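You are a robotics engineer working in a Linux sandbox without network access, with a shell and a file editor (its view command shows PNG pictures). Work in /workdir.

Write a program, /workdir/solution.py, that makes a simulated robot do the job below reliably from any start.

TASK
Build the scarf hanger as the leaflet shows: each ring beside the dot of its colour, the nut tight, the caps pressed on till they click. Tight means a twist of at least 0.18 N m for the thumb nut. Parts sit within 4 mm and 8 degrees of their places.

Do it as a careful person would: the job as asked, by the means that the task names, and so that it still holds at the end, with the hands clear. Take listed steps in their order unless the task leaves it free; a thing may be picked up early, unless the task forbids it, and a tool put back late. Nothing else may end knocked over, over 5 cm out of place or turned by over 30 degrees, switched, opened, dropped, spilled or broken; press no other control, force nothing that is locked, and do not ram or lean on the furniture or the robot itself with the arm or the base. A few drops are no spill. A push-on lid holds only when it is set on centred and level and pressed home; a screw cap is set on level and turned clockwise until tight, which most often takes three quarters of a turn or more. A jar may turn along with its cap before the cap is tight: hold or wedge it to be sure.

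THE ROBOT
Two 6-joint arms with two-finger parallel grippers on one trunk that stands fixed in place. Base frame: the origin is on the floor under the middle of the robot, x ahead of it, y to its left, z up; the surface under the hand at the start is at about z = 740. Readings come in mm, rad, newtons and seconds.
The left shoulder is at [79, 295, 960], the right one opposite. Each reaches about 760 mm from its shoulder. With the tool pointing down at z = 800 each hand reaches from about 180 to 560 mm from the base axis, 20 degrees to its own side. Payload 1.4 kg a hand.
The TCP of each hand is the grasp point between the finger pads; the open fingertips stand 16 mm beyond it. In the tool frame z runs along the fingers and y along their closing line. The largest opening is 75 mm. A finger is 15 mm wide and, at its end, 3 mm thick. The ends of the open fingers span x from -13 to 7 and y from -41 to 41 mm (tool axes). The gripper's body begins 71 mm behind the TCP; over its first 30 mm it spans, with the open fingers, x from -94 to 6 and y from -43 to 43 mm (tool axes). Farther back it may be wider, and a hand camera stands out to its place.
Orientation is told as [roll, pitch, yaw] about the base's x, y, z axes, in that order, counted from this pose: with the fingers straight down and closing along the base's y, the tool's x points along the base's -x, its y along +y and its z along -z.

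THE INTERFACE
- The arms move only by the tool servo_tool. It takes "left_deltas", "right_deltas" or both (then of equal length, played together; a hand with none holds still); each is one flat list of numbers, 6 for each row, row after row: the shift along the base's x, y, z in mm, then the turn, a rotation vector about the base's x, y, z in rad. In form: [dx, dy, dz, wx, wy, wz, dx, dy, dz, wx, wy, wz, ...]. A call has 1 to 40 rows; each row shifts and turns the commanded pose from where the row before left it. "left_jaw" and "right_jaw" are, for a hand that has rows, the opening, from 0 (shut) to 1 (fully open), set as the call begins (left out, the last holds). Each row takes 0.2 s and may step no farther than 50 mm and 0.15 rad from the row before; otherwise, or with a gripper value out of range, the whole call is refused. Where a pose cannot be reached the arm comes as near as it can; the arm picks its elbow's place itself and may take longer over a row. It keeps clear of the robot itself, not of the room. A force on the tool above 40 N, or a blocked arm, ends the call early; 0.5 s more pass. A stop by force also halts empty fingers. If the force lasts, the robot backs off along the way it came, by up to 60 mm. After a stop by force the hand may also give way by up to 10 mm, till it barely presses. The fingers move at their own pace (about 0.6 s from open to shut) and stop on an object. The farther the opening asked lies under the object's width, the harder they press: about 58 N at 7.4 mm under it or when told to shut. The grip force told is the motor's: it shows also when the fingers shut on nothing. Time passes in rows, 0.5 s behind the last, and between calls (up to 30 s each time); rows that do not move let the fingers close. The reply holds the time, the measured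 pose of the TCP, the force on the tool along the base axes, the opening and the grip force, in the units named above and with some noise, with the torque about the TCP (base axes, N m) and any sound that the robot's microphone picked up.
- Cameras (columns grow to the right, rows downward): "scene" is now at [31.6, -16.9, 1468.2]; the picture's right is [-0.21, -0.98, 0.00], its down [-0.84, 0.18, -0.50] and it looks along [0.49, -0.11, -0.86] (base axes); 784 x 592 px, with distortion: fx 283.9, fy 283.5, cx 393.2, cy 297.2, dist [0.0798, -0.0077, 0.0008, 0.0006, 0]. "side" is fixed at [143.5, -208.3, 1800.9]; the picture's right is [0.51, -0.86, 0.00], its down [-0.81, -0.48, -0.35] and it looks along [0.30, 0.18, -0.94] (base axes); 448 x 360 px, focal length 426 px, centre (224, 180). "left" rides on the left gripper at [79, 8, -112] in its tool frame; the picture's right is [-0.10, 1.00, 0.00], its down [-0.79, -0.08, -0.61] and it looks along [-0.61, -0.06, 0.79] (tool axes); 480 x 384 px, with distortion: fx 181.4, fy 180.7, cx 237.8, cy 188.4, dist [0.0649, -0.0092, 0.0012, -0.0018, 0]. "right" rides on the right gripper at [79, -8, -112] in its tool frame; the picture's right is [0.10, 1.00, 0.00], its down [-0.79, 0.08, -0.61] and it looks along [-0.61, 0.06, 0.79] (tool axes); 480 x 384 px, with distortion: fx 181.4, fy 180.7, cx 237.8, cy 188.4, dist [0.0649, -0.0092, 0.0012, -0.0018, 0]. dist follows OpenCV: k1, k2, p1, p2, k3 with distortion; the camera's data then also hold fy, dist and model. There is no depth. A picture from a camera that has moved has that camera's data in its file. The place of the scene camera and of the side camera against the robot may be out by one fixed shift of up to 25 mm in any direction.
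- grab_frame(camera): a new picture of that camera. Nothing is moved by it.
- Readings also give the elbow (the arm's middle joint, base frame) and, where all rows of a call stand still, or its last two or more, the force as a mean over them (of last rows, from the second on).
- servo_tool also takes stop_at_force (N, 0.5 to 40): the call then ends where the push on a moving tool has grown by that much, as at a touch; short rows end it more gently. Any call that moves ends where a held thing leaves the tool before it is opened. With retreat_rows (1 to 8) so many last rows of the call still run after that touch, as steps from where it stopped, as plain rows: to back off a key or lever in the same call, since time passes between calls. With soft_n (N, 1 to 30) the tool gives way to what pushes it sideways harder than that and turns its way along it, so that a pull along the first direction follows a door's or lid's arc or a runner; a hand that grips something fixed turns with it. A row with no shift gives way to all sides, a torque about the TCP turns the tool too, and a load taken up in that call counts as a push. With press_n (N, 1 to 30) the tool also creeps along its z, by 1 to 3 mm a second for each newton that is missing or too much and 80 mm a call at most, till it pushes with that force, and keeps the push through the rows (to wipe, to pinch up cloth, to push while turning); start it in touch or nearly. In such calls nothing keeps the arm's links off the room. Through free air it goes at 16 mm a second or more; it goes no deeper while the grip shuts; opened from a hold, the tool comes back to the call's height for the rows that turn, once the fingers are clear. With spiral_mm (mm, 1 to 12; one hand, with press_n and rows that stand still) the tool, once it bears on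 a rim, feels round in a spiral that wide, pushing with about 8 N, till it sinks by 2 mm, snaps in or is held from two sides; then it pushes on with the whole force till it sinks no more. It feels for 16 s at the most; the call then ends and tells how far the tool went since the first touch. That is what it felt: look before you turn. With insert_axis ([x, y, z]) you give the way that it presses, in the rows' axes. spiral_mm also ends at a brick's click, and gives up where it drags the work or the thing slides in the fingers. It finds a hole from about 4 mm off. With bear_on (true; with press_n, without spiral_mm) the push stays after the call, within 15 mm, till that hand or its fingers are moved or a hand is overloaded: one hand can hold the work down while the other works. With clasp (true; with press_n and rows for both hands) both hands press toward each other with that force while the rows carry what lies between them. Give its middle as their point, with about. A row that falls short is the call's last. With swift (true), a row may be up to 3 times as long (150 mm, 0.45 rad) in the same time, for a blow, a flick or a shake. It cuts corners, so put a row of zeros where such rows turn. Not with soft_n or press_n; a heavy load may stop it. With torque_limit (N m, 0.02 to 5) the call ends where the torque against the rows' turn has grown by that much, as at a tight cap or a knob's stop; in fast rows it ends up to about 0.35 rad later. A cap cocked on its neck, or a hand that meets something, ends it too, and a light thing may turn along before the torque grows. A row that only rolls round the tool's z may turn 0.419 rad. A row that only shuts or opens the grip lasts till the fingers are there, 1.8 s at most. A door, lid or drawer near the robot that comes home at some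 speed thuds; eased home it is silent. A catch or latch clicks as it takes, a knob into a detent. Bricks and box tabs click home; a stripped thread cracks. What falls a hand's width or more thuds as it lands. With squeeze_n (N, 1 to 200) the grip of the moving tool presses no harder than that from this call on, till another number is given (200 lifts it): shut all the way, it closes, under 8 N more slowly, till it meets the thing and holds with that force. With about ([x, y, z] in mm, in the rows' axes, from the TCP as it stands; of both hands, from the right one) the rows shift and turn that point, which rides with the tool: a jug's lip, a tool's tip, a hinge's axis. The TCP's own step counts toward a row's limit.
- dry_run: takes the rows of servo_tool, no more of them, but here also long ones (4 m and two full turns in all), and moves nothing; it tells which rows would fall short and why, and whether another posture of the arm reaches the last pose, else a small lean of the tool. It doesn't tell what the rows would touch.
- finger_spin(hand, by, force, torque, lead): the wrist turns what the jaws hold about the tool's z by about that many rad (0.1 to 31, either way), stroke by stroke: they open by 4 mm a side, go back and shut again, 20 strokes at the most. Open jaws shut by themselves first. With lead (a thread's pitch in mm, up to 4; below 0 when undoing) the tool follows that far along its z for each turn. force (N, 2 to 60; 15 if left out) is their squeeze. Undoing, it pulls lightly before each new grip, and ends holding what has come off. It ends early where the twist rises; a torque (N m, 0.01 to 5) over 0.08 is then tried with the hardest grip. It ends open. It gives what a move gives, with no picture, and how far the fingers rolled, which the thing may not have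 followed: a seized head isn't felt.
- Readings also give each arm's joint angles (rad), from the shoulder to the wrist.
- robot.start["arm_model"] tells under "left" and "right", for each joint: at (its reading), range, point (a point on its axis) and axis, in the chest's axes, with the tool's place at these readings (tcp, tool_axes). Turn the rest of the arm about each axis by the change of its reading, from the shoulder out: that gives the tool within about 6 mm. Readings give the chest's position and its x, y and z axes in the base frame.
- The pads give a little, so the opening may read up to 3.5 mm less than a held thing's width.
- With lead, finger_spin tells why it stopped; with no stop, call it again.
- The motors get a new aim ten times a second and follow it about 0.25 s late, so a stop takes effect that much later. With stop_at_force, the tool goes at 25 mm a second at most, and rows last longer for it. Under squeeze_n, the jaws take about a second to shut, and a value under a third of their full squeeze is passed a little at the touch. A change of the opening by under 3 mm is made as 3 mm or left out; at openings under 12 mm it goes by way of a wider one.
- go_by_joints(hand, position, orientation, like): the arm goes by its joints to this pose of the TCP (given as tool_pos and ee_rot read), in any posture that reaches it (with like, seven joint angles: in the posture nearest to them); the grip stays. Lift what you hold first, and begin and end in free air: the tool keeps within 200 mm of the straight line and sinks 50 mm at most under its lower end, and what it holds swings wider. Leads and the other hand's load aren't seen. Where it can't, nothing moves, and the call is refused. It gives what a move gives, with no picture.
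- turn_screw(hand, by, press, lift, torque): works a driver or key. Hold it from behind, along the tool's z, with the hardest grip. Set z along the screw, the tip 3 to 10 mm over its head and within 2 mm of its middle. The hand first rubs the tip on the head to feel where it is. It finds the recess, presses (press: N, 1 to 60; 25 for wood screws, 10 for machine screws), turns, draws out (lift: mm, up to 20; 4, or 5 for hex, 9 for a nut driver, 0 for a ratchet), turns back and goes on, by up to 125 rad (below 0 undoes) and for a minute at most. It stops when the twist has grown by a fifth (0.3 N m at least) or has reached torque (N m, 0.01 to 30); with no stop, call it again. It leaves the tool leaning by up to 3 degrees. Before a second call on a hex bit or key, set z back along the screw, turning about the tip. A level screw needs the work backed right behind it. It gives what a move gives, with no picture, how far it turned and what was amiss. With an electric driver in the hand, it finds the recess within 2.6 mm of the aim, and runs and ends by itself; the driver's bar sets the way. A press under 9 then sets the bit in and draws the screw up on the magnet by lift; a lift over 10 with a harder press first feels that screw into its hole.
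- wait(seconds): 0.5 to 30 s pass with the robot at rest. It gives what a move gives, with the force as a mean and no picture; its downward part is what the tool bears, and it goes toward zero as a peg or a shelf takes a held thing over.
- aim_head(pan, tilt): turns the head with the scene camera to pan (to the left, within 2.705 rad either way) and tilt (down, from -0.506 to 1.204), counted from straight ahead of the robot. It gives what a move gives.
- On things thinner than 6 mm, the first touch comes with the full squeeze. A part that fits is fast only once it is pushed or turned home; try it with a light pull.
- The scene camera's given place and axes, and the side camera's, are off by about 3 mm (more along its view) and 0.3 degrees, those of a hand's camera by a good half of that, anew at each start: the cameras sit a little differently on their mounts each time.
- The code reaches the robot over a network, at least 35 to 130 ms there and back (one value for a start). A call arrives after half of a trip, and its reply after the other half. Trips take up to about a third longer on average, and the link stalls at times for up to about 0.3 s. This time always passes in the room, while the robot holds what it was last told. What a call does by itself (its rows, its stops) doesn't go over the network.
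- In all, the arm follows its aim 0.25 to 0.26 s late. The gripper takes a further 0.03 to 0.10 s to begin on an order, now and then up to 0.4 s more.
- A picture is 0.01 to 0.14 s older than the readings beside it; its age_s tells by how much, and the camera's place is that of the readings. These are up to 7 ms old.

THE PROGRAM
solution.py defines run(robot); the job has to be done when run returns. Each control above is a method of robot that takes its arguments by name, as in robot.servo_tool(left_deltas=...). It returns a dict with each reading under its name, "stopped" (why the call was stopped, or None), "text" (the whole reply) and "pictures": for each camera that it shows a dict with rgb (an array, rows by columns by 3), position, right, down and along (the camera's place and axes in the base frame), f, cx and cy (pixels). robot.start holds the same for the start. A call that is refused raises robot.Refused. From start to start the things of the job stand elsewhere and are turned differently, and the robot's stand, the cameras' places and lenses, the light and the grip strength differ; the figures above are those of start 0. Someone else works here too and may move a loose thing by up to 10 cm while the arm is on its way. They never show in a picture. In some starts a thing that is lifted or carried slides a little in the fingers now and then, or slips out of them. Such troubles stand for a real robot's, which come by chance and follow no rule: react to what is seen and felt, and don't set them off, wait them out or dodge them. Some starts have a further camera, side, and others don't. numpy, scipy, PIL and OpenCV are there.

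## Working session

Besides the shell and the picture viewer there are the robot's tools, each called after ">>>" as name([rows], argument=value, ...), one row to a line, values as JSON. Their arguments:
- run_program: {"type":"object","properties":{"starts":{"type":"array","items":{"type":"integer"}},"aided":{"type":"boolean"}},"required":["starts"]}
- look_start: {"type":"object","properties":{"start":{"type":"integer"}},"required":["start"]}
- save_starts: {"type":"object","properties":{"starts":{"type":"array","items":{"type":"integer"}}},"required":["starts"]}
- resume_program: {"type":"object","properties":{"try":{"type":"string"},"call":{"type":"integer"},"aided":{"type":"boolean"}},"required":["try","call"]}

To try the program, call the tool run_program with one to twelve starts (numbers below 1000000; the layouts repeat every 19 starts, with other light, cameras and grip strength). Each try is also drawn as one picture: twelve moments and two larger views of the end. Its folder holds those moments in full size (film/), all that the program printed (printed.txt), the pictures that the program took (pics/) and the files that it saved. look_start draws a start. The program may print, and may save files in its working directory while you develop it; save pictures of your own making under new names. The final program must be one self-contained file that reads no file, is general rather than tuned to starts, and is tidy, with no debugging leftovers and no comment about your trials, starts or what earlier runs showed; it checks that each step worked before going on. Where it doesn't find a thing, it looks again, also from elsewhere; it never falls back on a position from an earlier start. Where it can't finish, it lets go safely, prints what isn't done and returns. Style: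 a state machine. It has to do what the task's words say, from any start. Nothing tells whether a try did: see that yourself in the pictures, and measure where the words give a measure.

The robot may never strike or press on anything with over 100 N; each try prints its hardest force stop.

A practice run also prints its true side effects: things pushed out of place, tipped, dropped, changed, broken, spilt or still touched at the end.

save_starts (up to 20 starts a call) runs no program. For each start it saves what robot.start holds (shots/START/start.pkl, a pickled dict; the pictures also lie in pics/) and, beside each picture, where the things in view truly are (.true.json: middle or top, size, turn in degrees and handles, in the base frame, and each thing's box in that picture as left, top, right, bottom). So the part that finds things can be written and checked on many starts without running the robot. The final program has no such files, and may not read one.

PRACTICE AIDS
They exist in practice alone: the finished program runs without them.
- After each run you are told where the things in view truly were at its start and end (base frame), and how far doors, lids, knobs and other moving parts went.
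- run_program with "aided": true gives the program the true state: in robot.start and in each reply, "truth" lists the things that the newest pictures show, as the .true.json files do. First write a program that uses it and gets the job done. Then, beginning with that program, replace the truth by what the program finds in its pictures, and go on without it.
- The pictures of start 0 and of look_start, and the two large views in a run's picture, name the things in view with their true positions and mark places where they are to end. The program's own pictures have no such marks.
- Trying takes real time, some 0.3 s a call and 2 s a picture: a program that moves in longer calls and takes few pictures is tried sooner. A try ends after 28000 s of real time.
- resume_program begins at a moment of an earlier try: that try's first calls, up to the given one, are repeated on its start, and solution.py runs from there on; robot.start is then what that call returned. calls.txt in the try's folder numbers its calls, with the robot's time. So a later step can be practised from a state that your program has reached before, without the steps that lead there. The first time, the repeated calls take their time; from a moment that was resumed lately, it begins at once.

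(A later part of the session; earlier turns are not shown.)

```bash
cd /workdir; cat src/a_geom.py src/b_view.py
```

```text
"""Builds the five-ring scarf hanger. Lengths are in mm, angles in rad, poses are 4 x 4 matrices."""
import copy
import enum
import functools
import itertools

import cv2
import numpy as np
from scipy.ndimage import map_coordinates
from scipy.optimize import least_squares, linear_sum_assignment
from scipy.spatial.transform import Rotation

TABLE = 740.0
HANDS = ("left", "right")
UP = np.array([0.0, 0.0, 1.0])
TOOL_DOWN = np.diag([-1.0, 1.0, -1.0])


class Trouble(Exception):
    """A step went wrong in a way that another attempt may mend."""


# ---------------------------------------------------------------- geometry

def turn(axis, angle):
    """Rotation matrices about axis 0, 1 or 2."""
    angle = np.asarray(angle, float)
    i, j = (axis + 1) % 3, (axis + 2) % 3
    R = np.zeros(angle.shape + (3, 3))
    R[..., axis, axis] = 1
    R[..., i, i] = R[..., j, j] = np.cos(angle)
    R[..., j, i] = np.sin(angle)
    R[..., i, j] = -np.sin(angle)
    return R


def pose(R, p):
    p = np.asarray(p, float)
    T = np.zeros(np.broadcast_shapes(R.shape[:-2], p.shape[:-1]) + (4, 4))
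    T[..., :3, :3], T[..., :3, 3], T[..., 3, 3] = R, p, 1
    return T


def flat(x, y, yaw=0.0, z=TABLE):
    """The pose of a thing that lies level."""
    return pose(turn(2, yaw), np.stack(np.broadcast_arrays(x, y, z), -1))


def yaw_of(T):
    return np.arctan2(T[..., 1, 0], T[..., 0, 0])


def levelled(T, z=TABLE):
    return flat(T[0, 3], T[1, 3], yaw_of(T), z)


def raised(T, height):
    T = T.copy()
    T[..., 2, 3] += height
    return T


def carry(T, points):
    """Points of T's frame in the outer frame."""
    return np.asarray(points, float) @ np.swapaxes(T[..., :3, :3], -1, -2) + T[..., None, :3, 3]


def nudged(T, step):
    """T shifted by step[:3] and turned about its own origin by step[3:], in the outer frame's axes."""
    step = np.asarray(step, float)
    return pose(Rotation.from_rotvec(step[..., 3:6]).as_matrix() @ T[..., :3, :3], T[..., :3, 3] + step[..., :3])


def gap(A, B):
    """The step that nudges B onto A."""
    spin = Rotation.from_matrix(A[..., :3, :3] @ np.swapaxes(B[..., :3, :3], -1, -2)).as_rotvec()
    return np.concatenate([A[..., :3, 3] - B[..., :3, 3], spin], -1)


def wrapped(angle):
    return (angle + np.pi) % (2 * np.pi) - np.pi


inv = np.linalg.inv
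norm = np.linalg.norm


# ---------------------------------------------------------------- kinematics

ARM_BASE = {"left": np.array([60.0, 300.0, 960.0]), "right": np.array([60.0, -300.0, 960.0])}
LINKS = np.array([[20, 0, 0], [0, 0, 264], [245, 0, 60], [0, 0, -74], [0, 0, 0], [-44, 0, -166.3]])
JOINT_AXES = (2, 1, 1, 1, 0, 2)
JOINT_LOW = np.array([-2.0, -1.0, -1.15, -3.0, -1.4, -1.95])
JOINT_HIGH = np.array([2.0, 1.9, 1.38, -0.12, 1.4, 1.95])


def forward(hand, joints):
    """The tool's pose and the ends of the links, for any array of joint angles."""
    R, p, ends = np.eye(3), ARM_BASE[hand], []
    for i, axis in enumerate(JOINT_AXES):
        R = R @ turn(axis, joints[..., i])
        p = p + R @ LINKS[i]
        ends.append(p)
    return pose(R @ TOOL_DOWN, p), np.stack(ends, -2)


def inverse(hand, T):
    """Joint angles for any array of tool poses; beyond its reach the elbow comes out straight."""
    wrist = T[..., :3, 3] + T[..., :3, :3] @ LINKS[5] - ARM_BASE[hand]
    swing = np.arctan2(wrist[..., 1], wrist[..., 0])
    M = turn(2, -swing) @ T[..., :3, :3] @ TOOL_DOWN
    pitch = np.arctan2(M[..., 0, 2], M[..., 2, 2])
    out = np.hypot(wrist[..., 0], wrist[..., 1]) - LINKS[0, 0] - LINKS[3, 2] * np.sin(pitch)
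    up = wrist[..., 2] - LINKS[3, 2] * np.cos(pitch)
    upper, fore, span = norm(LINKS[1]), norm(LINKS[2]), np.hypot(out, up)
    shoulder = np.arctan2(out, up) - np.arccos(np.clip((upper**2 + span**2 - fore**2) / (2 * upper * span), -1, 1))
    elbow = np.arccos(np.clip((span**2 - upper**2 - fore**2) / (2 * upper * fore), -1, 1))
    elbow = elbow - np.arctan2(LINKS[2, 0], LINKS[2, 2])
    return np.stack([swing, shoulder, elbow, pitch - shoulder - elbow,
                     np.arcsin(np.clip(-M[..., 1, 2], -1, 1)), np.arctan2(M[..., 1, 0], M[..., 1, 1])], -1)


def joint_room(joints):
    """How far the joints are from their nearest limit."""
    return np.minimum(joints - JOINT_LOW, JOINT_HIGH - joints).min(-1)


# A stance is (x, y, height, yaw, pitch): where the fingertips are, how high above the table they end,
# and how the hand is turned about the vertical and leans about its closing line, which stays level.
TIP = np.array([0.5, 0.0, 13.0])


def tool_at(stance):
    x, y, height, yaw, pitch = np.moveaxis(np.asarray(stance, float), -1, 0)
    R = turn(2, yaw) @ turn(1, -pitch) @ TOOL_DOWN
    z = TABLE + height + 3.0 * np.cos(pitch) + 4.5 * np.abs(np.sin(pitch))
    return pose(R, np.stack([x, y, z], -1) - R @ TIP)


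def stance_of(tool):
    yaw = np.arctan2(-tool[0, 1], tool[1, 1])
    lean = turn(2, -yaw) @ tool[:3, 2]
    stance = np.r_[carry(tool, [TIP])[0, :2], 0, yaw, np.arctan2(lean[0], -lean[2])]
    stance[2] = tool[2, 3] - tool_at(stance)[2, 3]
    return stance


def at_height(stance, height):
    stance = np.array(stance, float)
    stance[..., 2] = height
    return stance


# The hand's shape in the tool's frame; a finger's y counts from its pad.
FINGER = np.array([[-3, 0, 15.5], [4, 0, 15.5], [-3, 3, 15.5], [4, 3, 15.5], [-10, 0, 7], [6, 0, 7], [-10, 4.5, 7],
                   [6, 4.5, 7], [-24, 7, -9], [6, 7, -9], [-42, 18, -30], [8, 18, -30], [-60, 0, -50],
                   [9, 27, -56], [-90, 27, -66]])
BODY = np.array([(x, y * half, z) for z, half, xs in ((-70, 45, (-95, -44, 9)), (-100, 38, (-92, -44, 4)),
                                                      (-130, 34, (-78, -44, -10)), (-160, 36, (-80, -44, -8)))
                 for x in xs for y in (-1, 0, 1)])
CAMERA_BOX = np.array([(x, y, z) for x, z in ((60, -110), (97, -97), (112, -117), (80, -145)) for y in (-26, 0, 26)])
PALM = np.vstack([BODY, CAMERA_BOX])
FINGER_EDGE = np.array([[-25.6, 37.72, -8.92], [-19.6, 37.41, -1.92], [-13.6, 37.3, 5.08], [-8.6, 37.37, 11.08],
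                        [-3.6, 37.81, 17.08], [4.46, 38.8, 18.12], [5.4, 40.91, 14.26], [5.4, 41.97, 8.07],
                        [5.4, 43.07, 1.89], [5.4, 44.15, -4.3]])
FINGER_EDGE_NORMALS = np.array([[0, -1, 0]] * 5 + [[0.8, 0, 0.6]] + [[0, 0.9, 0.4]] * 4)
MIRROR = np.array([1, -1, 1])
WIDE_OPEN = 75.0


def fingers(width):
    finger = FINGER + (0, width / 2, 0)
    return np.array([finger, finger * MIRROR])


# ---------------------------------------------------------------- pictures

class View:
    """A picture with its lens and the best known pose of its camera."""

    def __init__(self, picture):
        self.rgb = np.asarray(picture["rgb"], np.float32)
        u, _, v = np.linalg.svd(np.array([picture["right"], picture["down"], picture["along"]], float).T)
        self.pose = pose(u @ v, picture["position"])
        self.focal = np.array([picture["f"], picture.get("fy", picture["f"])])
        self.centre = np.array([picture["cx"], picture["cy"]])
        self.dist = np.array(picture.get("dist", np.zeros(5)), float)
        self.hidden = np.zeros(self.rgb.shape[:2], np.uint8)

    def within(self, frame):
        """The same view in another frame."""
        view = copy.copy(self)
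        view.pose = inv(frame) @ self.pose
        return view

    def project(self, points):
        c = (np.asarray(points, float) - self.pose[:3, 3]) @ self.pose[:3, :3]
        depth = np.maximum(c[..., 2], np.maximum(0.45 * np.hypot(c[..., 0], c[..., 1]), 1e-6))
        x, y = c[..., 0] / depth, c[..., 1] / depth
        k1, k2, p1, p2 = self.dist[:4]
        r = x * x + y * y
        g = 1 + k1 * r + k2 * r * r
        bent = [x * g + 2 * p1 * x * y + p2 * (r + 2 * x * x), y * g + p1 * (r + 2 * y * y) + 2 * p2 * x * y]
        return np.stack(bent, -1) * self.focal + self.centre

    def shows(self, pixels, border=3):
        """Which pixels lie in the picture and are not hidden."""
        rows, cols = self.hidden.shape
        u, v = np.round(pixels[..., 0]).astype(int), np.round(pixels[..., 1]).astype(int)
        inside = (u >= border) & (u < cols - border) & (v >= border) & (v < rows - border)
        return inside & (self.hidden[v.clip(0, rows - 1), u.clip(0, cols - 1)] == 0)

    def hide(self, points, margin=2):
        """Marks what lies behind the convex hull of these points."""
        sight = points - self.pose[:3, 3]
        points = points[sight @ self.pose[:3, 2] > 0.2 * norm(sight, axis=1)]
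        if len(points):
            hull = cv2.convexHull(np.round(self.project(points)).astype(np.int32))
            cv2.fillConvexPoly(self.hidden, hull, 1)
            cv2.polylines(self.hidden, [hull], True, 1, 2 * margin + 1)

    def balance(self, table_points):
        """Scales the colours so that the bare table at these points comes out as (1, 1, 1)."""
        pixels = self.project(table_points)
        pixels = pixels[self.shows(pixels)]
        colours = 1 + (self.colours(pixels) if len(pixels) > 30 else self.rgb[self.hidden == 0][::17])
        usual = np.median(colours, 0)
        for _ in range(3):
            apart = np.abs(np.log(colours / usual)).max(1)
            usual = np.median(colours[apart <= max(0.25, np.quantile(apart, 0.2))], 0)
        self.rgb = self.rgb / usual.astype(np.float32)

    def colours(self, pixels):
        at = [pixels[..., 1], pixels[..., 0]]
        return np.stack([map_coordinates(self.rgb[..., k], at, order=1, mode="nearest") for k in range(3)], -1)


# An outline has one row for each sample of an edge: its place (x, y), its outward normal (2), the
# wall that stands on it (foot z, top z, rounding at the foot, rounding at the top) and the tint (3)
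# that grows from the outside to the inside.

def line(a, b, count, wall, tint):
    """Samples along a straight edge that has the thing on its left."""
    a, b = np.array(a, float), np.array(b, float)
    along = (b - a) / norm(b - a)
    places = a + (b - a) * ((np.arange(count) + 0.5) / count)[:, None]
    return np.c_[places, np.tile(np.r_[along[1], -along[0], wall, tint], (count, 1))]


def arc(centre, radius, count, wall, tint, span=(0, 360), hollow=False):
    """Samples along a round edge; a hollow one has the thing on its outside."""
    angles = np.radians(span[0] + (span[1] - span[0]) * (np.arange(count) + 0.5) / count)
    out = np.c_[np.cos(angles), np.sin(angles)]
    return np.c_[centre + radius * out, -out if hollow else out, np.tile(np.r_[wall, tint], (count, 1))]


def mark(z):
    """The wall of a flat mark or of a sharp rim."""
    return z, z, 0, 0


def silhouette(outline, T, eye):
    """The points of an outline that bound the thing as seen from eye, and their outward normals."""
    local_eye = carry(inv(T), [eye])[0]
    out = np.c_[outline[:, 2:4], np.zeros(len(outline))]
    foot, top, foot_round, top_round = outline[:, 4:8].T
    points = np.c_[outline[:, :2], top]
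    normals = np.cross(np.cross(UP, out), local_eye - points)
    normals /= norm(normals, axis=1, keepdims=True)
    far = normals[:, 2] > 0
    points[:, 2] = np.where(far, top - top_round, foot + foot_round)
    points += np.where(far, top_round, foot_round)[:, None] * (normals - out)
    return carry(T, points), normals @ T[:3, :3].T


def find_edges(view, points, normals, tints, reach):
    """Seeks each edge within reach pixels across its expected place. Gives which were in view, how far
    off each was found, how strong it was, and the pixels that it shifts for each mm of the point."""
    pixels = view.project(points)
    slopes = np.stack([view.project(points + 0.1 * axis) - pixels for axis in np.eye(3)], -1) / 0.1
    along = np.einsum("nij,nj->ni", slopes, np.cross(normals, points - view.pose[:3, 3]))
    along /= norm(along, axis=1, keepdims=True) + 1e-9
    across = along[:, ::-1] * [1, -1]
    across *= np.sign(np.einsum("ni,nij,nj->n", across, slopes, normals))[:, None]
    half = 2 if reach < 4 else 4
    steps = 0.5 * np.arange(-int(2 * reach) - half - 1, int(2 * reach) + half + 2)
    grid = pixels[:, None, None] + across[:, None, None] * steps[:, None, None]
    grid = grid + along[:, None, None] * np.array([[-0.9], [0], [0.9]])
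    profile = np.einsum("nsak,nk->ns", view.colours(grid), tints) / 3
    profile = cv2.GaussianBlur(profile, (5, 1), 1.0, borderType=cv2.BORDER_REPLICATE)
    drop, steps = profile[:, :-2 * half] - profile[:, 2 * half:], steps[half:-half]
    best = np.argmax(drop[:, 1:-1] * np.exp(-0.5 * (steps[1:-1] / reach) ** 2), 1) + 1
    before, peak, after = (drop[np.arange(len(best)), best + k] for k in (-1, 0, 1))
    offsets = steps[best] + 0.25 * np.clip((before - after) / np.minimum(before - 2 * peak + after, -1e-9), -2, 2)
    strength = np.where((peak >= before) & (peak >= after), peak, 0)
    return view.shows(pixels), offsets, strength, np.einsum("ni,nij->nj", across, slopes)


class Fit:
    """An outline fitted to the edges in a picture, from an expected pose with the given spread.

    The seventh unknown is the swelling of the outline by blur, in pixels."""
    EDGE_NOISE, SWELL, FAINT = 0.35, 0.25, 0.03

    def __init__(self, view, outline, expected, spread, reaches=(6, 4, 2.5, 1.5, 1.5), begin=None):
        self.pose, self.swell = expected if begin is None else begin, 0.0
        prior = np.diag(np.r_[spread, self.SWELL] ** -2.0)
        for reach in reaches:
            points, normals = silhouette(outline, self.pose, view.pose[:3, 3])
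            self.seen, offsets, strength, slopes = find_edges(view, points, normals, outline[:, 8:], reach)
            found = self.seen & (strength > self.FAINT)
            J = np.c_[slopes, np.cross(points - self.pose[:3, 3], slopes), np.ones(len(points))]
            pull = prior @ np.r_[gap(expected, self.pose), 0]
            noise, step = max(self.EDGE_NOISE, reach / 5), np.r_[np.zeros(6), self.swell]
            for scale in (3, 1.5, 1, 1, 1):
                weights = found / ((scale * noise) ** 2 + (offsets - J @ step) ** 2)
                self.information = (J.T * weights) @ J
                step = np.linalg.solve(self.information + prior, J.T @ (weights * offsets) + pull)
            self.pose, self.swell = nudged(self.pose, step), step[6]
        self.misses = offsets - J @ step
        self.agree = found & (np.abs(self.misses) < 0.8)
        self.count = int(self.agree.sum())
        self.share = self.count / max(self.seen.sum(), 1)
        self.score = np.minimum(strength[self.agree] / 0.2, 1).sum() - np.sum((gap(self.pose, expected) / spread) ** 2) / 2


def best_fit(view, outline, expected, spread, tries=6):
    """The best of the fits that begin at the likeliest of many poses, as edges lead only from near by."""
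    eye = view.pose[:3, 3]
    points, normals = silhouette(outline, expected, eye)
    across = 1.7 * normals * norm(points - eye, axis=1, keepdims=True) / view.focal[0]
    steps = 1.3 * np.random.default_rng(0).normal(size=(200000 // len(outline), 6))
    moves = nudged(expected, steps * spread) @ inv(expected)
    smooth, sides = cv2.GaussianBlur(view.rgb, (0, 0), 0.7), []
    for side in (-1, 1):
        pixels = view.project(carry(moves, points + side * across))
        u, v = np.moveaxis(np.round(pixels).astype(int) * view.shows(pixels)[..., None], -1, 0)
        sides.append(np.where(u > 0, (smooth[v, u] * outline[:, 8:]).sum(-1), np.nan))
    scores = np.nansum(np.clip((sides[0] - sides[1]) / 0.2, -0.3, 1), 1) - (steps ** 2).sum(1) / 2
    begins = [expected, *(moves[np.argsort(-scores)[:3 * tries:3]] @ expected)]
    return max((Fit(view, outline, expected, spread, (3, 2, 1.5, 1.5), begin) for begin in begins),
               key=lambda fit: fit.score)
```

```bash
cd /workdir; cat src/c_things.py src/e_bench.py
```

```text
# ---------------------------------------------------------------- the things

# The bar's frame: x along it, y toward the hook. A part's frame stands under its hole.
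BAR_TOP, TAB_FOOT, PEG_TOP, STUD_TOP = 11.0, 7.4, 19.1, 30.6
PEG_XS, PEG_Y, STUD_Y = (-156.0, -78.0, 0.0, 78.0, 156.0), -25.3, 18.25
DOT_SHIFT, DOT_Y, DOT_RADIUS = 19.5, -24.35, 7.3
RING_MIDDLE, RING_OUT, RING_IN = np.array([0.0, -43.4]), 28.8, 23.0
BOW_MIDDLE, BOW_OUT, BOW_IN = np.array([0.0, 68.0]), 28.6, 20.8
DISC_TOP = 9.0
LEAFLET_WIDTH, LEAFLET_HEIGHT, LEAFLET_DEPTH, LEAFLET_LEAN = 420.0, 305.0, 115.0, 0.227
TABLE_DEPTH = 395.0

DARKER, LIGHTER = -np.ones(3) / 3, np.ones(3) / 3
# A hue is log(red / green) and log(blue / green), against the table.
COLOURS = {"pink": (0.36, 0.21), "orange": (0.43, -0.51), "green": (-0.42, -0.35), "blue": (-0.33, 0.47),
           "purple": (0.25, 0.58)}
WOOD, BROWN, BRASS = (0.12, -0.21), (0.35, -0.24), (0.19, -0.87)


def tint_of(hue, ground=(0, 0)):
    """The weights that are blind to a hue in light and shade alike, and fall with the ground's colour."""
    tint = np.linalg.pinv(np.exp([[hue[0], 0, hue[1]], [ground[0], 0, ground[1]]])) @ [0, -1]
    return tint / norm(tint)


def disc_points(centre, radius, count=16):
    return arc(centre, radius, count, mark(0), LIGHTER)[:, :2]


def box_points(x0, x1, y0, y1):
    return np.array([[x0, y0], [x1, y0], [x1, y1], [x0, y1]], float)


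class Kind:
    """What is known of a kind of thing: its rim, the marks on it, the convex pieces that it covers,
    and its colour as (hue, how much lighter than its surroundings)."""

    def __init__(self, name, height, rim, marks, pieces, hue=None, light=0.0, is_round=False):
        self.name, self.height, self.rim, self.pieces = name, height, np.vstack(rim), pieces
        self.outline = np.vstack([self.rim] + marks)
        self.hue, self.light, self.is_round = hue, light, is_round
        self.middle = np.r_[(self.rim[:, :2].min(0) + self.rim[:, :2].max(0)) / 2, 0]


def hole(radius, z, tint):
    return arc((0, 0), radius, 24, mark(z), tint, hollow=True)


def make_ring(colour):
    hue, tint = COLOURS[colour], tint_of(COLOURS[colour])
    wall, tab = (0, 11, 3.8, 1.1), (TAB_FOOT, 11, 0, 0)
    rim = [arc(RING_MIDDLE, RING_OUT, 44, wall, tint, (120, 420)),
           arc(RING_MIDDLE, RING_IN, 36, wall, tint, (120, 420), hollow=True),
           line((9, -13), (9, 9), 8, tab, tint), line((8, 10), (-8, 10), 6, tab, tint),
           line((-9, 9), (-9, -13), 8, tab, tint)]
    pieces = [disc_points(RING_MIDDLE, RING_OUT), box_points(-9, 9, -16, 10)]
    return Kind(colour + " ring", 11.0, rim, [hole(3.17, 11, -tint_of((0, 0), hue))], pieces, hue)


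def make_hook():
    wall, tab = (0, 11, 2.8, 1.5), (TAB_FOOT, 11, 0, 0)
    rim = [arc(BOW_MIDDLE, BOW_OUT, 44, wall, DARKER, (-25, 185)),
           arc(BOW_MIDDLE, BOW_IN, 32, wall, DARKER, (-25, 185), hollow=True),
           line((8.9, 38.1), (19.9, 48.1), 6, wall, DARKER), line((14.7, 53.9), (3.7, 43.9), 6, wall, DARKER),
           line((9, -9), (9, 27), 12, tab, DARKER), line((-8, -10.2), (8, -10.2), 6, tab, DARKER),
           line((-9, 27), (-9, -9), 12, tab, DARKER)]
    pieces = [disc_points(BOW_MIDDLE, BOW_OUT), box_points(-9, 9, -10, 44)]
    return Kind("hook", 11.0, rim, [hole(3.17, 11, 2 * LIGHTER)], pieces, light=-0.7)


def make_bar():
    top, wood = mark(BAR_TOP), (0.5, 0.3, -0.1)
    stretches = ((-190, -168), (-144, -90), (-66, -12), (12, 66), (90, 144), (168, 190))
    rim = [line((a, -37.5), (b, -37.5), (b - a) // 6, top, wood) for a, b in stretches]
    rim += [line((200, -29), (200, -14), 5, top, wood), line((-200, -14), (-200, -29), 5, top, wood),
            line((188, -2.4), (37, 34.6), 24, top, wood), line((-37, 34.6), (-188, -2.4), 24, top, wood),
            line((21, 37.5), (12, 37.5), 2, top, wood), line((-12, 37.5), (-21, 37.5), 2, top, wood)]
    marks = []
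    for x, mouth, end in [(x, -37.5, -13.75) for x in PEG_XS] + [(0, 37.5, 5.0)]:
        s = np.sign(end - mouth)
        marks += [line((x - 9.7 * s, mouth + 2 * s), (x - 9.7 * s, end - 2 * s), 5, top, LIGHTER),
                  line((x - 7.7 * s, end), (x + 7.7 * s, end), 4, top, LIGHTER),
                  line((x + 9.7 * s, end - 2 * s), (x + 9.7 * s, mouth + 2 * s), 5, top, LIGHTER)]
    body = np.array([[-200, -37.5], [200, -37.5], [200, -5.4], [25, 37.5], [-25, 37.5], [-200, -5.4]])
    return Kind("bar", BAR_TOP, rim, marks, [body], WOOD)


def make_leaflet_face():
    w, h = LEAFLET_WIDTH / 2, LEAFLET_HEIGHT
    return np.vstack([line((-w, 0), (w, 0), 30, mark(0), LIGHTER), line((w, 0), (w, h), 16, mark(0), LIGHTER),
                      line((w, h), (-w, h), 16, mark(0), LIGHTER), line((-w, h), (-w, 0), 16, mark(0), LIGHTER)])


BAR, HOOK = make_bar(), make_hook()
RINGS = {colour: make_ring(colour) for colour in COLOURS}
DISC = Kind("clamp disc", DISC_TOP, [arc((0, 0), 18.0, 40, (0, DISC_TOP, 1.7, 3.0), tint_of(BROWN))],
            [hole(3.1, DISC_TOP, (0.7, 0, 0))], [disc_points((0, 0), 18)], BROWN, is_round=True)
NUT = Kind("thumb nut", 12.6, [arc((0, 0), 13.5, 40, (2.1, 12.6, 1.6, 0.1), tint_of(BRASS))],
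           [hole(2.8, 12.6, (0.4, 0.3, 0))], [disc_points((0, 0), 14)], BRASS, is_round=True)
CAP = Kind("cap", 13.5, [arc((0, 0), 8.6, 32, (10.0, 13.5, 0.4, 4.5), (-0.2, 0.0, 1.0))],
           [], [disc_points((0, 0), 8.6)], light=0.3, is_round=True)
LEAFLET_FACE = make_leaflet_face()
LEAFLET_UPRIGHT = pose(turn(0, np.pi / 2 - LEAFLET_LEAN), (0, 0, 0))


def dot_outline(peg, colour):
    return arc((PEG_XS[peg] + DOT_SHIFT, DOT_Y), DOT_RADIUS, 20, mark(BAR_TOP), tint_of(COLOURS[colour], WOOD))


# ---------------------------------------------------------------- finding things

def log_colours(rgb):
    """Hue as log(red / green) and log(blue / green), and log lightness."""
    r, g, b = np.moveaxis(np.log(np.maximum(rgb, 0) + 0.03), -1, 0)
    return np.stack([r - g, b - g], -1), np.log(np.maximum(rgb.mean(-1), 0) + 0.03)


def hue_likeness(hues, wanted):
    ratio = (hues[..., 0] + 1j * hues[..., 1]) / complex(*wanted)
    return np.clip(np.abs(ratio) / 0.7, 0, 1) * np.exp(-(np.angle(ratio) / 0.4) ** 2)


class TopView:
    """A part of the table, as a view shows it, redrawn from straight above."""
    STEP = 2.0

    def __init__(self, view, low, high, height=8.0):
        self.low = np.array(low, float)
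        x, y = (np.arange(a, b, self.STEP) for a, b in zip(low, high))
        self.places = np.stack(np.meshgrid(x, y, [TABLE + height], indexing="ij"), -1)[:, :, 0]
        pixels = view.project(self.places).astype(np.float32)
        self.valid = view.shows(pixels, border=1)
        smooth = cv2.GaussianBlur(view.rgb, (0, 0), 0.6)
        self.hues, self.light = log_colours(cv2.remap(smooth, pixels[..., 0], pixels[..., 1], cv2.INTER_LINEAR))
        levels = np.clip(np.where(self.valid, self.light, 0) * 60 + 128, 0, 255).astype(np.uint8)
        self.contrast = self.light - (cv2.medianBlur(levels, 25) - 128.0) / 60

    def shows(self, place, radius=14):
        cells = np.round((disc_points(place, radius) - self.low) / self.STEP).astype(int)
        return bool((cells >= 0).all() and (cells < self.valid.shape).all() and self.valid[tuple(cells.T)].all())

    def likeness(self, kind):
        if kind.hue is not None:
            return hue_likeness(self.hues, kind.hue)
        grey = np.exp(-(norm(self.hues - (-0.04, 0.06), axis=-1) / 0.2) ** 4)
        return np.clip(self.contrast / kind.light, 0, 1) * grey

    def matches(self, kind, count=1, yaws=None):
        """The level poses at which the kind's rim fits best, with their scores."""
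        like = np.where(self.valid, self.likeness(kind), np.nan)
        distance = cv2.distanceTransform((~(like > 0.3)).astype(np.uint8), cv2.DIST_L2, 3) * self.STEP
        seeds = distance < np.where(self.valid, 3, 8 if kind.is_round else 25)
        stride = 1 + int(np.sqrt(seeds.sum() / (6000 if kind.is_round else 1500)))
        seeds = np.argwhere(seeds[::stride, ::stride]) * stride
        if yaws is None:
            yaws = np.zeros(1) if kind.is_round else np.radians(np.arange(0, 360, 5))
        rim = kind.rim[::3]
        probes = np.array([rim[:, :2] - 2.8 * rim[:, 2:4], rim[:, :2] + 6.0 * rim[:, 2:4]])
        like = np.pad(like, 110, constant_values=np.nan)
        scores = np.zeros((len(seeds), len(yaws)))
        for k, yaw in enumerate(yaws):
            cells = seeds[:, None, None] + np.round(probes @ turn(2, yaw)[:2, :2].T / self.STEP).astype(int) + 110
            values = like[cells[..., 0], cells[..., 1]]
            shown = np.maximum(np.isfinite(values).sum(-1), [0.75 * len(rim), 1])
            scores[:, k] = (np.nansum(values, -1) / shown) @ [1, -1]
        found = []
        while len(found) < count and scores.size and scores.max() > 0:
            i, k = np.unravel_index(scores.argmax(), scores.shape)
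            found.append((scores[i, k], flat(*(self.low + seeds[i] * self.STEP), yaws[k])))
            scores[norm(seeds - seeds[i], axis=1) * self.STEP < 15] = 0
        return found


def seek_bar(view, outline, expected, spread):
    """Fits the bar where it may lie too far from the expected pose for its edges to lead there."""
    like = hue_likeness(log_colours(cv2.GaussianBlur(view.rgb, (0, 0), 1.0))[0], BAR.hue)
    dots = np.vstack([arc((x + DOT_SHIFT, DOT_Y), DOT_RADIUS, 4, mark(BAR_TOP), LIGHTER, hollow=True) for x in PEG_XS])
    rim, chance = np.vstack([BAR.rim[::2], dots]), np.random.default_rng(0)
    steps = chance.normal(size=(4000, 6))
    for width in (14, 11, 8, 6, 5, 4, 3):
        poses, sides = nudged(expected, steps * spread), []
        for side in (-width, np.where(np.arange(len(rim)) < len(rim) - len(dots), width, 4)[:, None]):
            pixels = view.project(carry(poses, np.c_[rim[:, :2] + side * rim[:, 2:4], rim[:, 5]]))
            shown = view.shows(pixels)
            u, v = np.moveaxis(np.round(pixels).astype(int) * shown[..., None], -1, 0)
            sides.append((like[v, u] * shown).sum(1) / (shown.sum(1) + 3))
        best = steps[np.argsort(sides[1] - sides[0] + 0.002 * (steps ** 2).sum(1))[:60]]
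        steps = np.r_[best, chance.multivariate_normal(best.mean(0), 1.6 * np.cov(best.T), 1500)]
    begin = nudged(expected, best[:10].mean(0) * spread)
    fits = [Fit(view, outline, expected, 2 * spread, (5, 4, 3, 2.5, 1.5, 1.5), begin @ flat(x, 0, 0, 0))
            for x in (0, -8, 8, -16, 16)]
    return max(fits, key=lambda fit: fit.count)


def lying_spread(kind, shift=10.0, height=1.0, tilt=0.005):
    return np.array([shift, shift, height, tilt, tilt, 1e-3 if kind.is_round else shift / 40])


def find_leaflet(view, low, high):
    """The pose of the middle of the leaflet's foot, with y pointing behind it."""
    light = log_colours(cv2.GaussianBlur(view.rgb, (0, 0), 1.0))[1]
    rim = LEAFLET_FACE[::2]
    probes = [carry(LEAFLET_UPRIGHT, np.c_[rim[:, :2] + k * rim[:, 2:4], np.zeros(len(rim))]) for k in (-6, 7)]
    x, y, yaw = np.meshgrid(np.arange(low[0], high[0], 8), np.arange(low[1], high[1], 8),
                            np.radians(np.arange(-116, -63, 2)))
    poses = flat(x.ravel(), y.ravel(), yaw.ravel())
    scores = []
    for some in np.array_split(poses, 20):
        inside, outside = (np.round(view.project(carry(some, p))).astype(int) for p in probes)
        inside, outside = (light[p[..., 1].clip(0, light.shape[0] - 1), p[..., 0].clip(0, light.shape[1] - 1)]
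                           for p in (inside, outside))
        scores.append((np.clip(inside - outside, -0.25, 0.25) + np.clip(inside, -0.5, 0.3)).mean(1))
    best = poses[np.concatenate(scores).argmax()]
    fit = Fit(view, LEAFLET_FACE, best @ LEAFLET_UPRIGHT, [20, 20, 2, 0.02, 0.02, 0.1])
    return levelled(fit.pose @ inv(LEAFLET_UPRIGHT)) if fit.share > 0.4 else None


def find_table(view, bar):
    """The corners of the table's top: it reaches from the bar as far as its colour does."""
    top = TopView(view, bar[:2, 3] - (350, 750), bar[:2, 3] + (150, 750), height=0)
    x, y = top.places[:, 0, 0], top.places[0, :, 1]
    lightness = np.median(top.light[:, np.abs(y - bar[1, 3]) < 280], 1)
    front = x[(lightness < -0.55) & (x < bar[0, 3])].max(initial=x[0]) + 1
    band = (x > front + 15) & (x < front + 200)
    hues, light = np.median(top.hues[band], 0), np.median(top.light[band], 0)
    other = (norm(hues, axis=1) > 0.1) | (np.abs(light - np.roll(light, 4)) > 0.2) | (np.abs(light) > 0.6)
    right = y[other & (y < bar[1, 3] - 150)].max(initial=y[0])
    left = y[other & (y > bar[1, 3] + 150)].min(initial=y[-1])
    return np.array([front, right]), np.array([front + TABLE_DEPTH, left])


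def read_dots(view, bar):
    """The colour of the dot beside each peg."""
    hues = []
    for x in PEG_XS:
        patch = np.c_[disc_points((x + DOT_SHIFT, DOT_Y), 2.5), np.full(16, BAR_TOP)]
        hues.append(np.median(log_colours(view.colours(view.project(carry(bar, patch))))[0], 0))
    likeness = np.array([hue_likeness(np.array(hues), hue) for hue in COLOURS.values()]).T
    pegs, colours = linear_sum_assignment(likeness, maximize=True)
    return [list(COLOURS)[k] for k in colours] if likeness[pegs, colours].min() > 0.15 else None


# ---------------------------------------------------------------- the bench

TIGHT, ROOMY, WIDE = -8, 8, 34


class Obstacles:
    """The heights above the table that the hands and what they hold must stay over."""
    LOW, STEP = np.array([-200.0, -1100.0]), 2.0

    def __init__(self, heights=None):
        self.heights = np.zeros((650, 1100), np.float32) if heights is None else heights.copy()

    def add(self, corners, height, margin):
        corners = (corners[:, None, :2] + disc_points((0, 0), margin + 1, 8)).reshape(-1, 2)
        cells = np.round((corners - self.LOW) / self.STEP).astype(np.int32)[:, ::-1]
        mask = cv2.fillConvexPoly(np.zeros(self.heights.shape, np.uint8), cv2.convexHull(cells), 1)
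        np.maximum(self.heights, height, out=self.heights, where=mask > 0)

    def add_thing(self, kind, T, margin=2.5):
        for piece in kind.pieces:
            self.add(carry(T, np.c_[piece, np.zeros(len(piece))]), T[2, 3] - TABLE + kind.height + 1.5, margin)

    def clear(self, points):
        """Whether all points of each set are in free air."""
        cells = np.round((points[..., :2] - self.LOW) / self.STEP).astype(int)
        heights = self.heights[cells[..., 0].clip(0, 649), cells[..., 1].clip(0, 1099)]
        return (points[..., 2] - TABLE >= heights).all(-1)

    def allow(self, hand, stances, width, load=np.zeros((0, 3)), room=0.0):
        """Which stances the arm can take without touching anything; load is in the tool's frame."""
        tools = tool_at(stances)
        joints = inverse(hand, tools)
        allowed = joint_room(joints) > room
        ends = forward(hand, joints[allowed])[1]
        spine = np.stack([(ends[:, 1] + 2 * ends[:, 2]) / 3, ends[:, 2], ends[:, 3]], 1)
        girth = np.array([[45, 0, 0], [30, 35, -10], [30, -35, -10], [0, 45, 0], [0, -45, 0], [0, 0, -45]])
        points = np.concatenate([carry(tools[allowed], np.vstack([*fingers(width), PALM, load])),
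                                 (spine[:, :, None] + girth).reshape(len(spine), 18, 3)], 1)
        allowed[allowed] = self.clear(points)
        return allowed


def between(a, b, count):
    return a[..., None, :] + (b - a)[..., None, :] * np.linspace(0, 1, count + 1)[1:, None]


def slide(start, goal, count=12):
    """Poses on the straight way from one pose to another."""
    return nudged(start, np.linspace(0, 1, count)[:, None] * gap(goal, start))


def bar_apart(A, B):
    """About how far the ends of the bar lie apart in two poses."""
    return norm(gap(A, B) * [1, 1, 0, 0, 0, 200], axis=-1)


def effort(a, b):
    return norm((b - a) * [1, 1, 1, 150, 200], axis=-1)


class Part:
    """A part that lies loose."""

    def __init__(self, kind, pose):
        self.kind, self.pose = kind, pose

    @property
    def place(self):
        return carry(self.pose, [self.kind.middle])[0, :2]


class Seat:
    """Where a part belongs, in the bar's frame, and how high over that it meets the tip of its pin."""

    def __init__(self, kind, x, y, z, lift):
        self.kind, self.pose, self.lift = kind, flat(x, y, 0, z), lift
        self.filled = self.done = False


def seats_in_order(colours):
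    return ([Seat(HOOK, 0, STUD_Y, 0, STUD_TOP - TAB_FOOT), Seat(DISC, 0, STUD_Y, BAR_TOP, STUD_TOP - BAR_TOP),
             Seat(NUT, 0, STUD_Y, BAR_TOP + DISC_TOP, STUD_TOP - BAR_TOP - DISC_TOP)]
            + [Seat(RINGS[colour], x, PEG_Y, 0, PEG_TOP - TAB_FOOT) for x, colour in zip(PEG_XS, colours)]
            + [Seat(CAP, x, PEG_Y, BAR_TOP, PEG_TOP - BAR_TOP) for x in PEG_XS])


def hide_thing(view, kind, T, margin=3):
    for piece in kind.pieces:
        view.hide(carry(T, np.vstack([np.c_[piece, np.full(len(piece), z)] for z in (0, kind.height)])), margin)


class Bench:
    """Where everything stands, in the frame that the scene camera gives."""

    def __init__(self, bar, colours, low, high, leaflet):
        self.bar, self.colours, self.low, self.high, self.leaflet = bar, colours, low, high, leaflet
        self.bar_outline = np.vstack([BAR.outline] + [dot_outline(*dot) for dot in enumerate(colours)])
        self.parts, self.seats = [], seats_in_order(colours)
        self.fixed = {slack: self.furniture(16 + slack) for slack in (TIGHT, 0, ROOMY, WIDE)}
        x, y = np.meshgrid(np.arange(low[0], high[0], 7), np.arange(low[1], high[1], 7))
        self.bare = np.stack([x.ravel(), y.ravel(), np.full(x.size, TABLE)], -1)

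    def furniture(self, margin):
        fixed = Obstacles()
        fixed.add(box_points(self.high[0], 1200, -1200, 1200), 2000, margin)
        fixed.add(box_points(0, 1200, self.high[1] + 110, 1200), 100, margin)
        fixed.add(box_points(0, 1200, -1200, self.low[1] - 150), 100, margin)
        for rise in np.linspace(0, LEAFLET_HEIGHT, 12):
            back = LEAFLET_HEIGHT * LEAFLET_LEAN + 4 if rise else LEAFLET_DEPTH
            slab = box_points(-LEAFLET_WIDTH / 2, LEAFLET_WIDTH / 2, rise * LEAFLET_LEAN, back)
            fixed.add(carry(self.leaflet, np.c_[slab, np.zeros(4)]), rise + margin + 10, margin)
        return fixed

    def seated(self):
        return [(seat.kind, self.bar @ seat.pose) for seat in self.seats if seat.filled]

    def things(self, without=None):
        return self.seated() + [(part.kind, part.pose) for part in self.parts if part is not without]

    def reserved(self, site):
        """The room that the hanger needs on the table: at its site, and for the bar's way there."""
        zone = Obstacles()
        for seat in self.seats:
            if not seat.filled and not seat.kind.is_round:
                zone.add_thing(seat.kind, site @ seat.pose, 12)
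        for T in slide(self.bar, site) if site is not self.bar else []:
            for kind, seat in [(BAR, np.eye(4))] + [(seat.kind, seat.pose) for seat in self.seats if seat.filled]:
                zone.add_thing(kind, T @ seat, 12)
        return zone

    def obstacles(self, without=None, slack=0):
        """What is in the way, with so much slack beyond the usual margins."""
        obstacles = Obstacles(self.fixed[slack].heights)
        if without is not BAR:
            obstacles.add_thing(BAR, self.bar, 1.0 + slack / 4)
            for x, y, top in [(x, PEG_Y, PEG_TOP) for x in PEG_XS] + [(0, STUD_Y, STUD_TOP)]:
                obstacles.add(carry(self.bar, [[x, y, 0]]), top + 1.5, 3)
        for kind, T in self.things(without):
            obstacles.add_thing(kind, T, 2.5 + slack / 4)
        return obstacles

    def fit_bar(self, view, held=()):
        """The bar's fit in a view, near its known pose and leaving out what parts cover."""
        hidden = view.hidden.copy()
        for kind, T in self.things() + list(held):
            hide_thing(view, kind, T, 2)
        fit = best_fit(view, self.bar_outline, self.bar, np.array([3, 3, 1.5, 0.005, 0.005, 0.015]), 2)
        if fit.share < 0.65:
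            wider = seek_bar(view, self.bar_outline, self.bar, np.array([10, 10, 1, 0.003, 0.003, 0.06]))
            fit = max(fit, wider, key=lambda fit: fit.count)
        note("bar", fit, view)
        view.hidden = hidden
        return fit

    def hide_leaflet(self, view):
        for low, high in zip(np.linspace(-0.5, 0.5, 5), np.linspace(-0.25, 0.5, 4)):
            x, y = np.meshgrid(np.linspace(low, high, 4) * LEAFLET_WIDTH, np.linspace(0, LEAFLET_HEIGHT, 8))
            view.hide(carry(self.leaflet @ LEAFLET_UPRIGHT, np.c_[x.ravel(), y.ravel(), np.zeros(x.size)]))

    def prepared(self, view):
        self.hide_leaflet(view)
        view.balance(self.bare)
        return view

    def overhang(self, points):
        """How far each set of points reaches beyond the table's edges."""
        return np.maximum(self.low - points[..., :2], points[..., :2] - self.high).max((-1, -2))

    def route(self, hand, obstacles, start, goal, width, load=np.zeros((0, 3))):
        """Stances from start to goal, straight or by way of one or two others. A load stays over the table."""
        def passable(a, b):
            stances = between(*np.broadcast_arrays(a, b), int(effort(a, b).max() / 14) + 2)[..., :-1, :]
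            free = obstacles.allow(hand, stances, width, load, room=-0.03)
            if len(load):
                free &= stances[..., 0] > min(self.low[0] + 15, start[0] - 1, goal[0] - 1)
            return free.all(-1)

        corners = [] if passable(start[None], goal)[0] else None
        chance = np.random.default_rng(0)
        for height in (goal[2], goal[2] + 40, goal[2] + 120):
            if corners is not None:
                break
            ends = np.array([start, goal])
            vias = chance.uniform(ends.min(0) - (180, 80, 0, 0.4, 0.2), ends.max(0) + (20, 80, 0, 0.4, 0.2), (400, 5))
            vias[:, 2] = np.maximum(vias[:, 2], height)
            vias = vias[obstacles.allow(hand, vias, width, load, room=0.05)][:120]
            if not len(vias):
                continue
            firsts, lasts = vias[passable(start, vias)], vias[passable(vias, goal)]
            pairs = np.array([(a, b) for a in firsts for b in lasts]).reshape(-1, 2, 5)
            lengths = effort(start, pairs[:, 0]) + effort(pairs[:, 0], pairs[:, 1]) + effort(pairs[:, 1], goal)
            for some in np.array_split(pairs[np.argsort(lengths)][:400], 10):
                good = some[passable(some[:, 0], some[:, 1])] if len(some) else some
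                if len(good):
                    corners = list(good[0])
                    break
        if corners is None:
            return None
        stances = []
        for a, b in zip([start] + corners, corners + [goal]):
            stances += list(between(a, b, int(effort(a, b) / 20) + 1))
        return np.array(stances)
```

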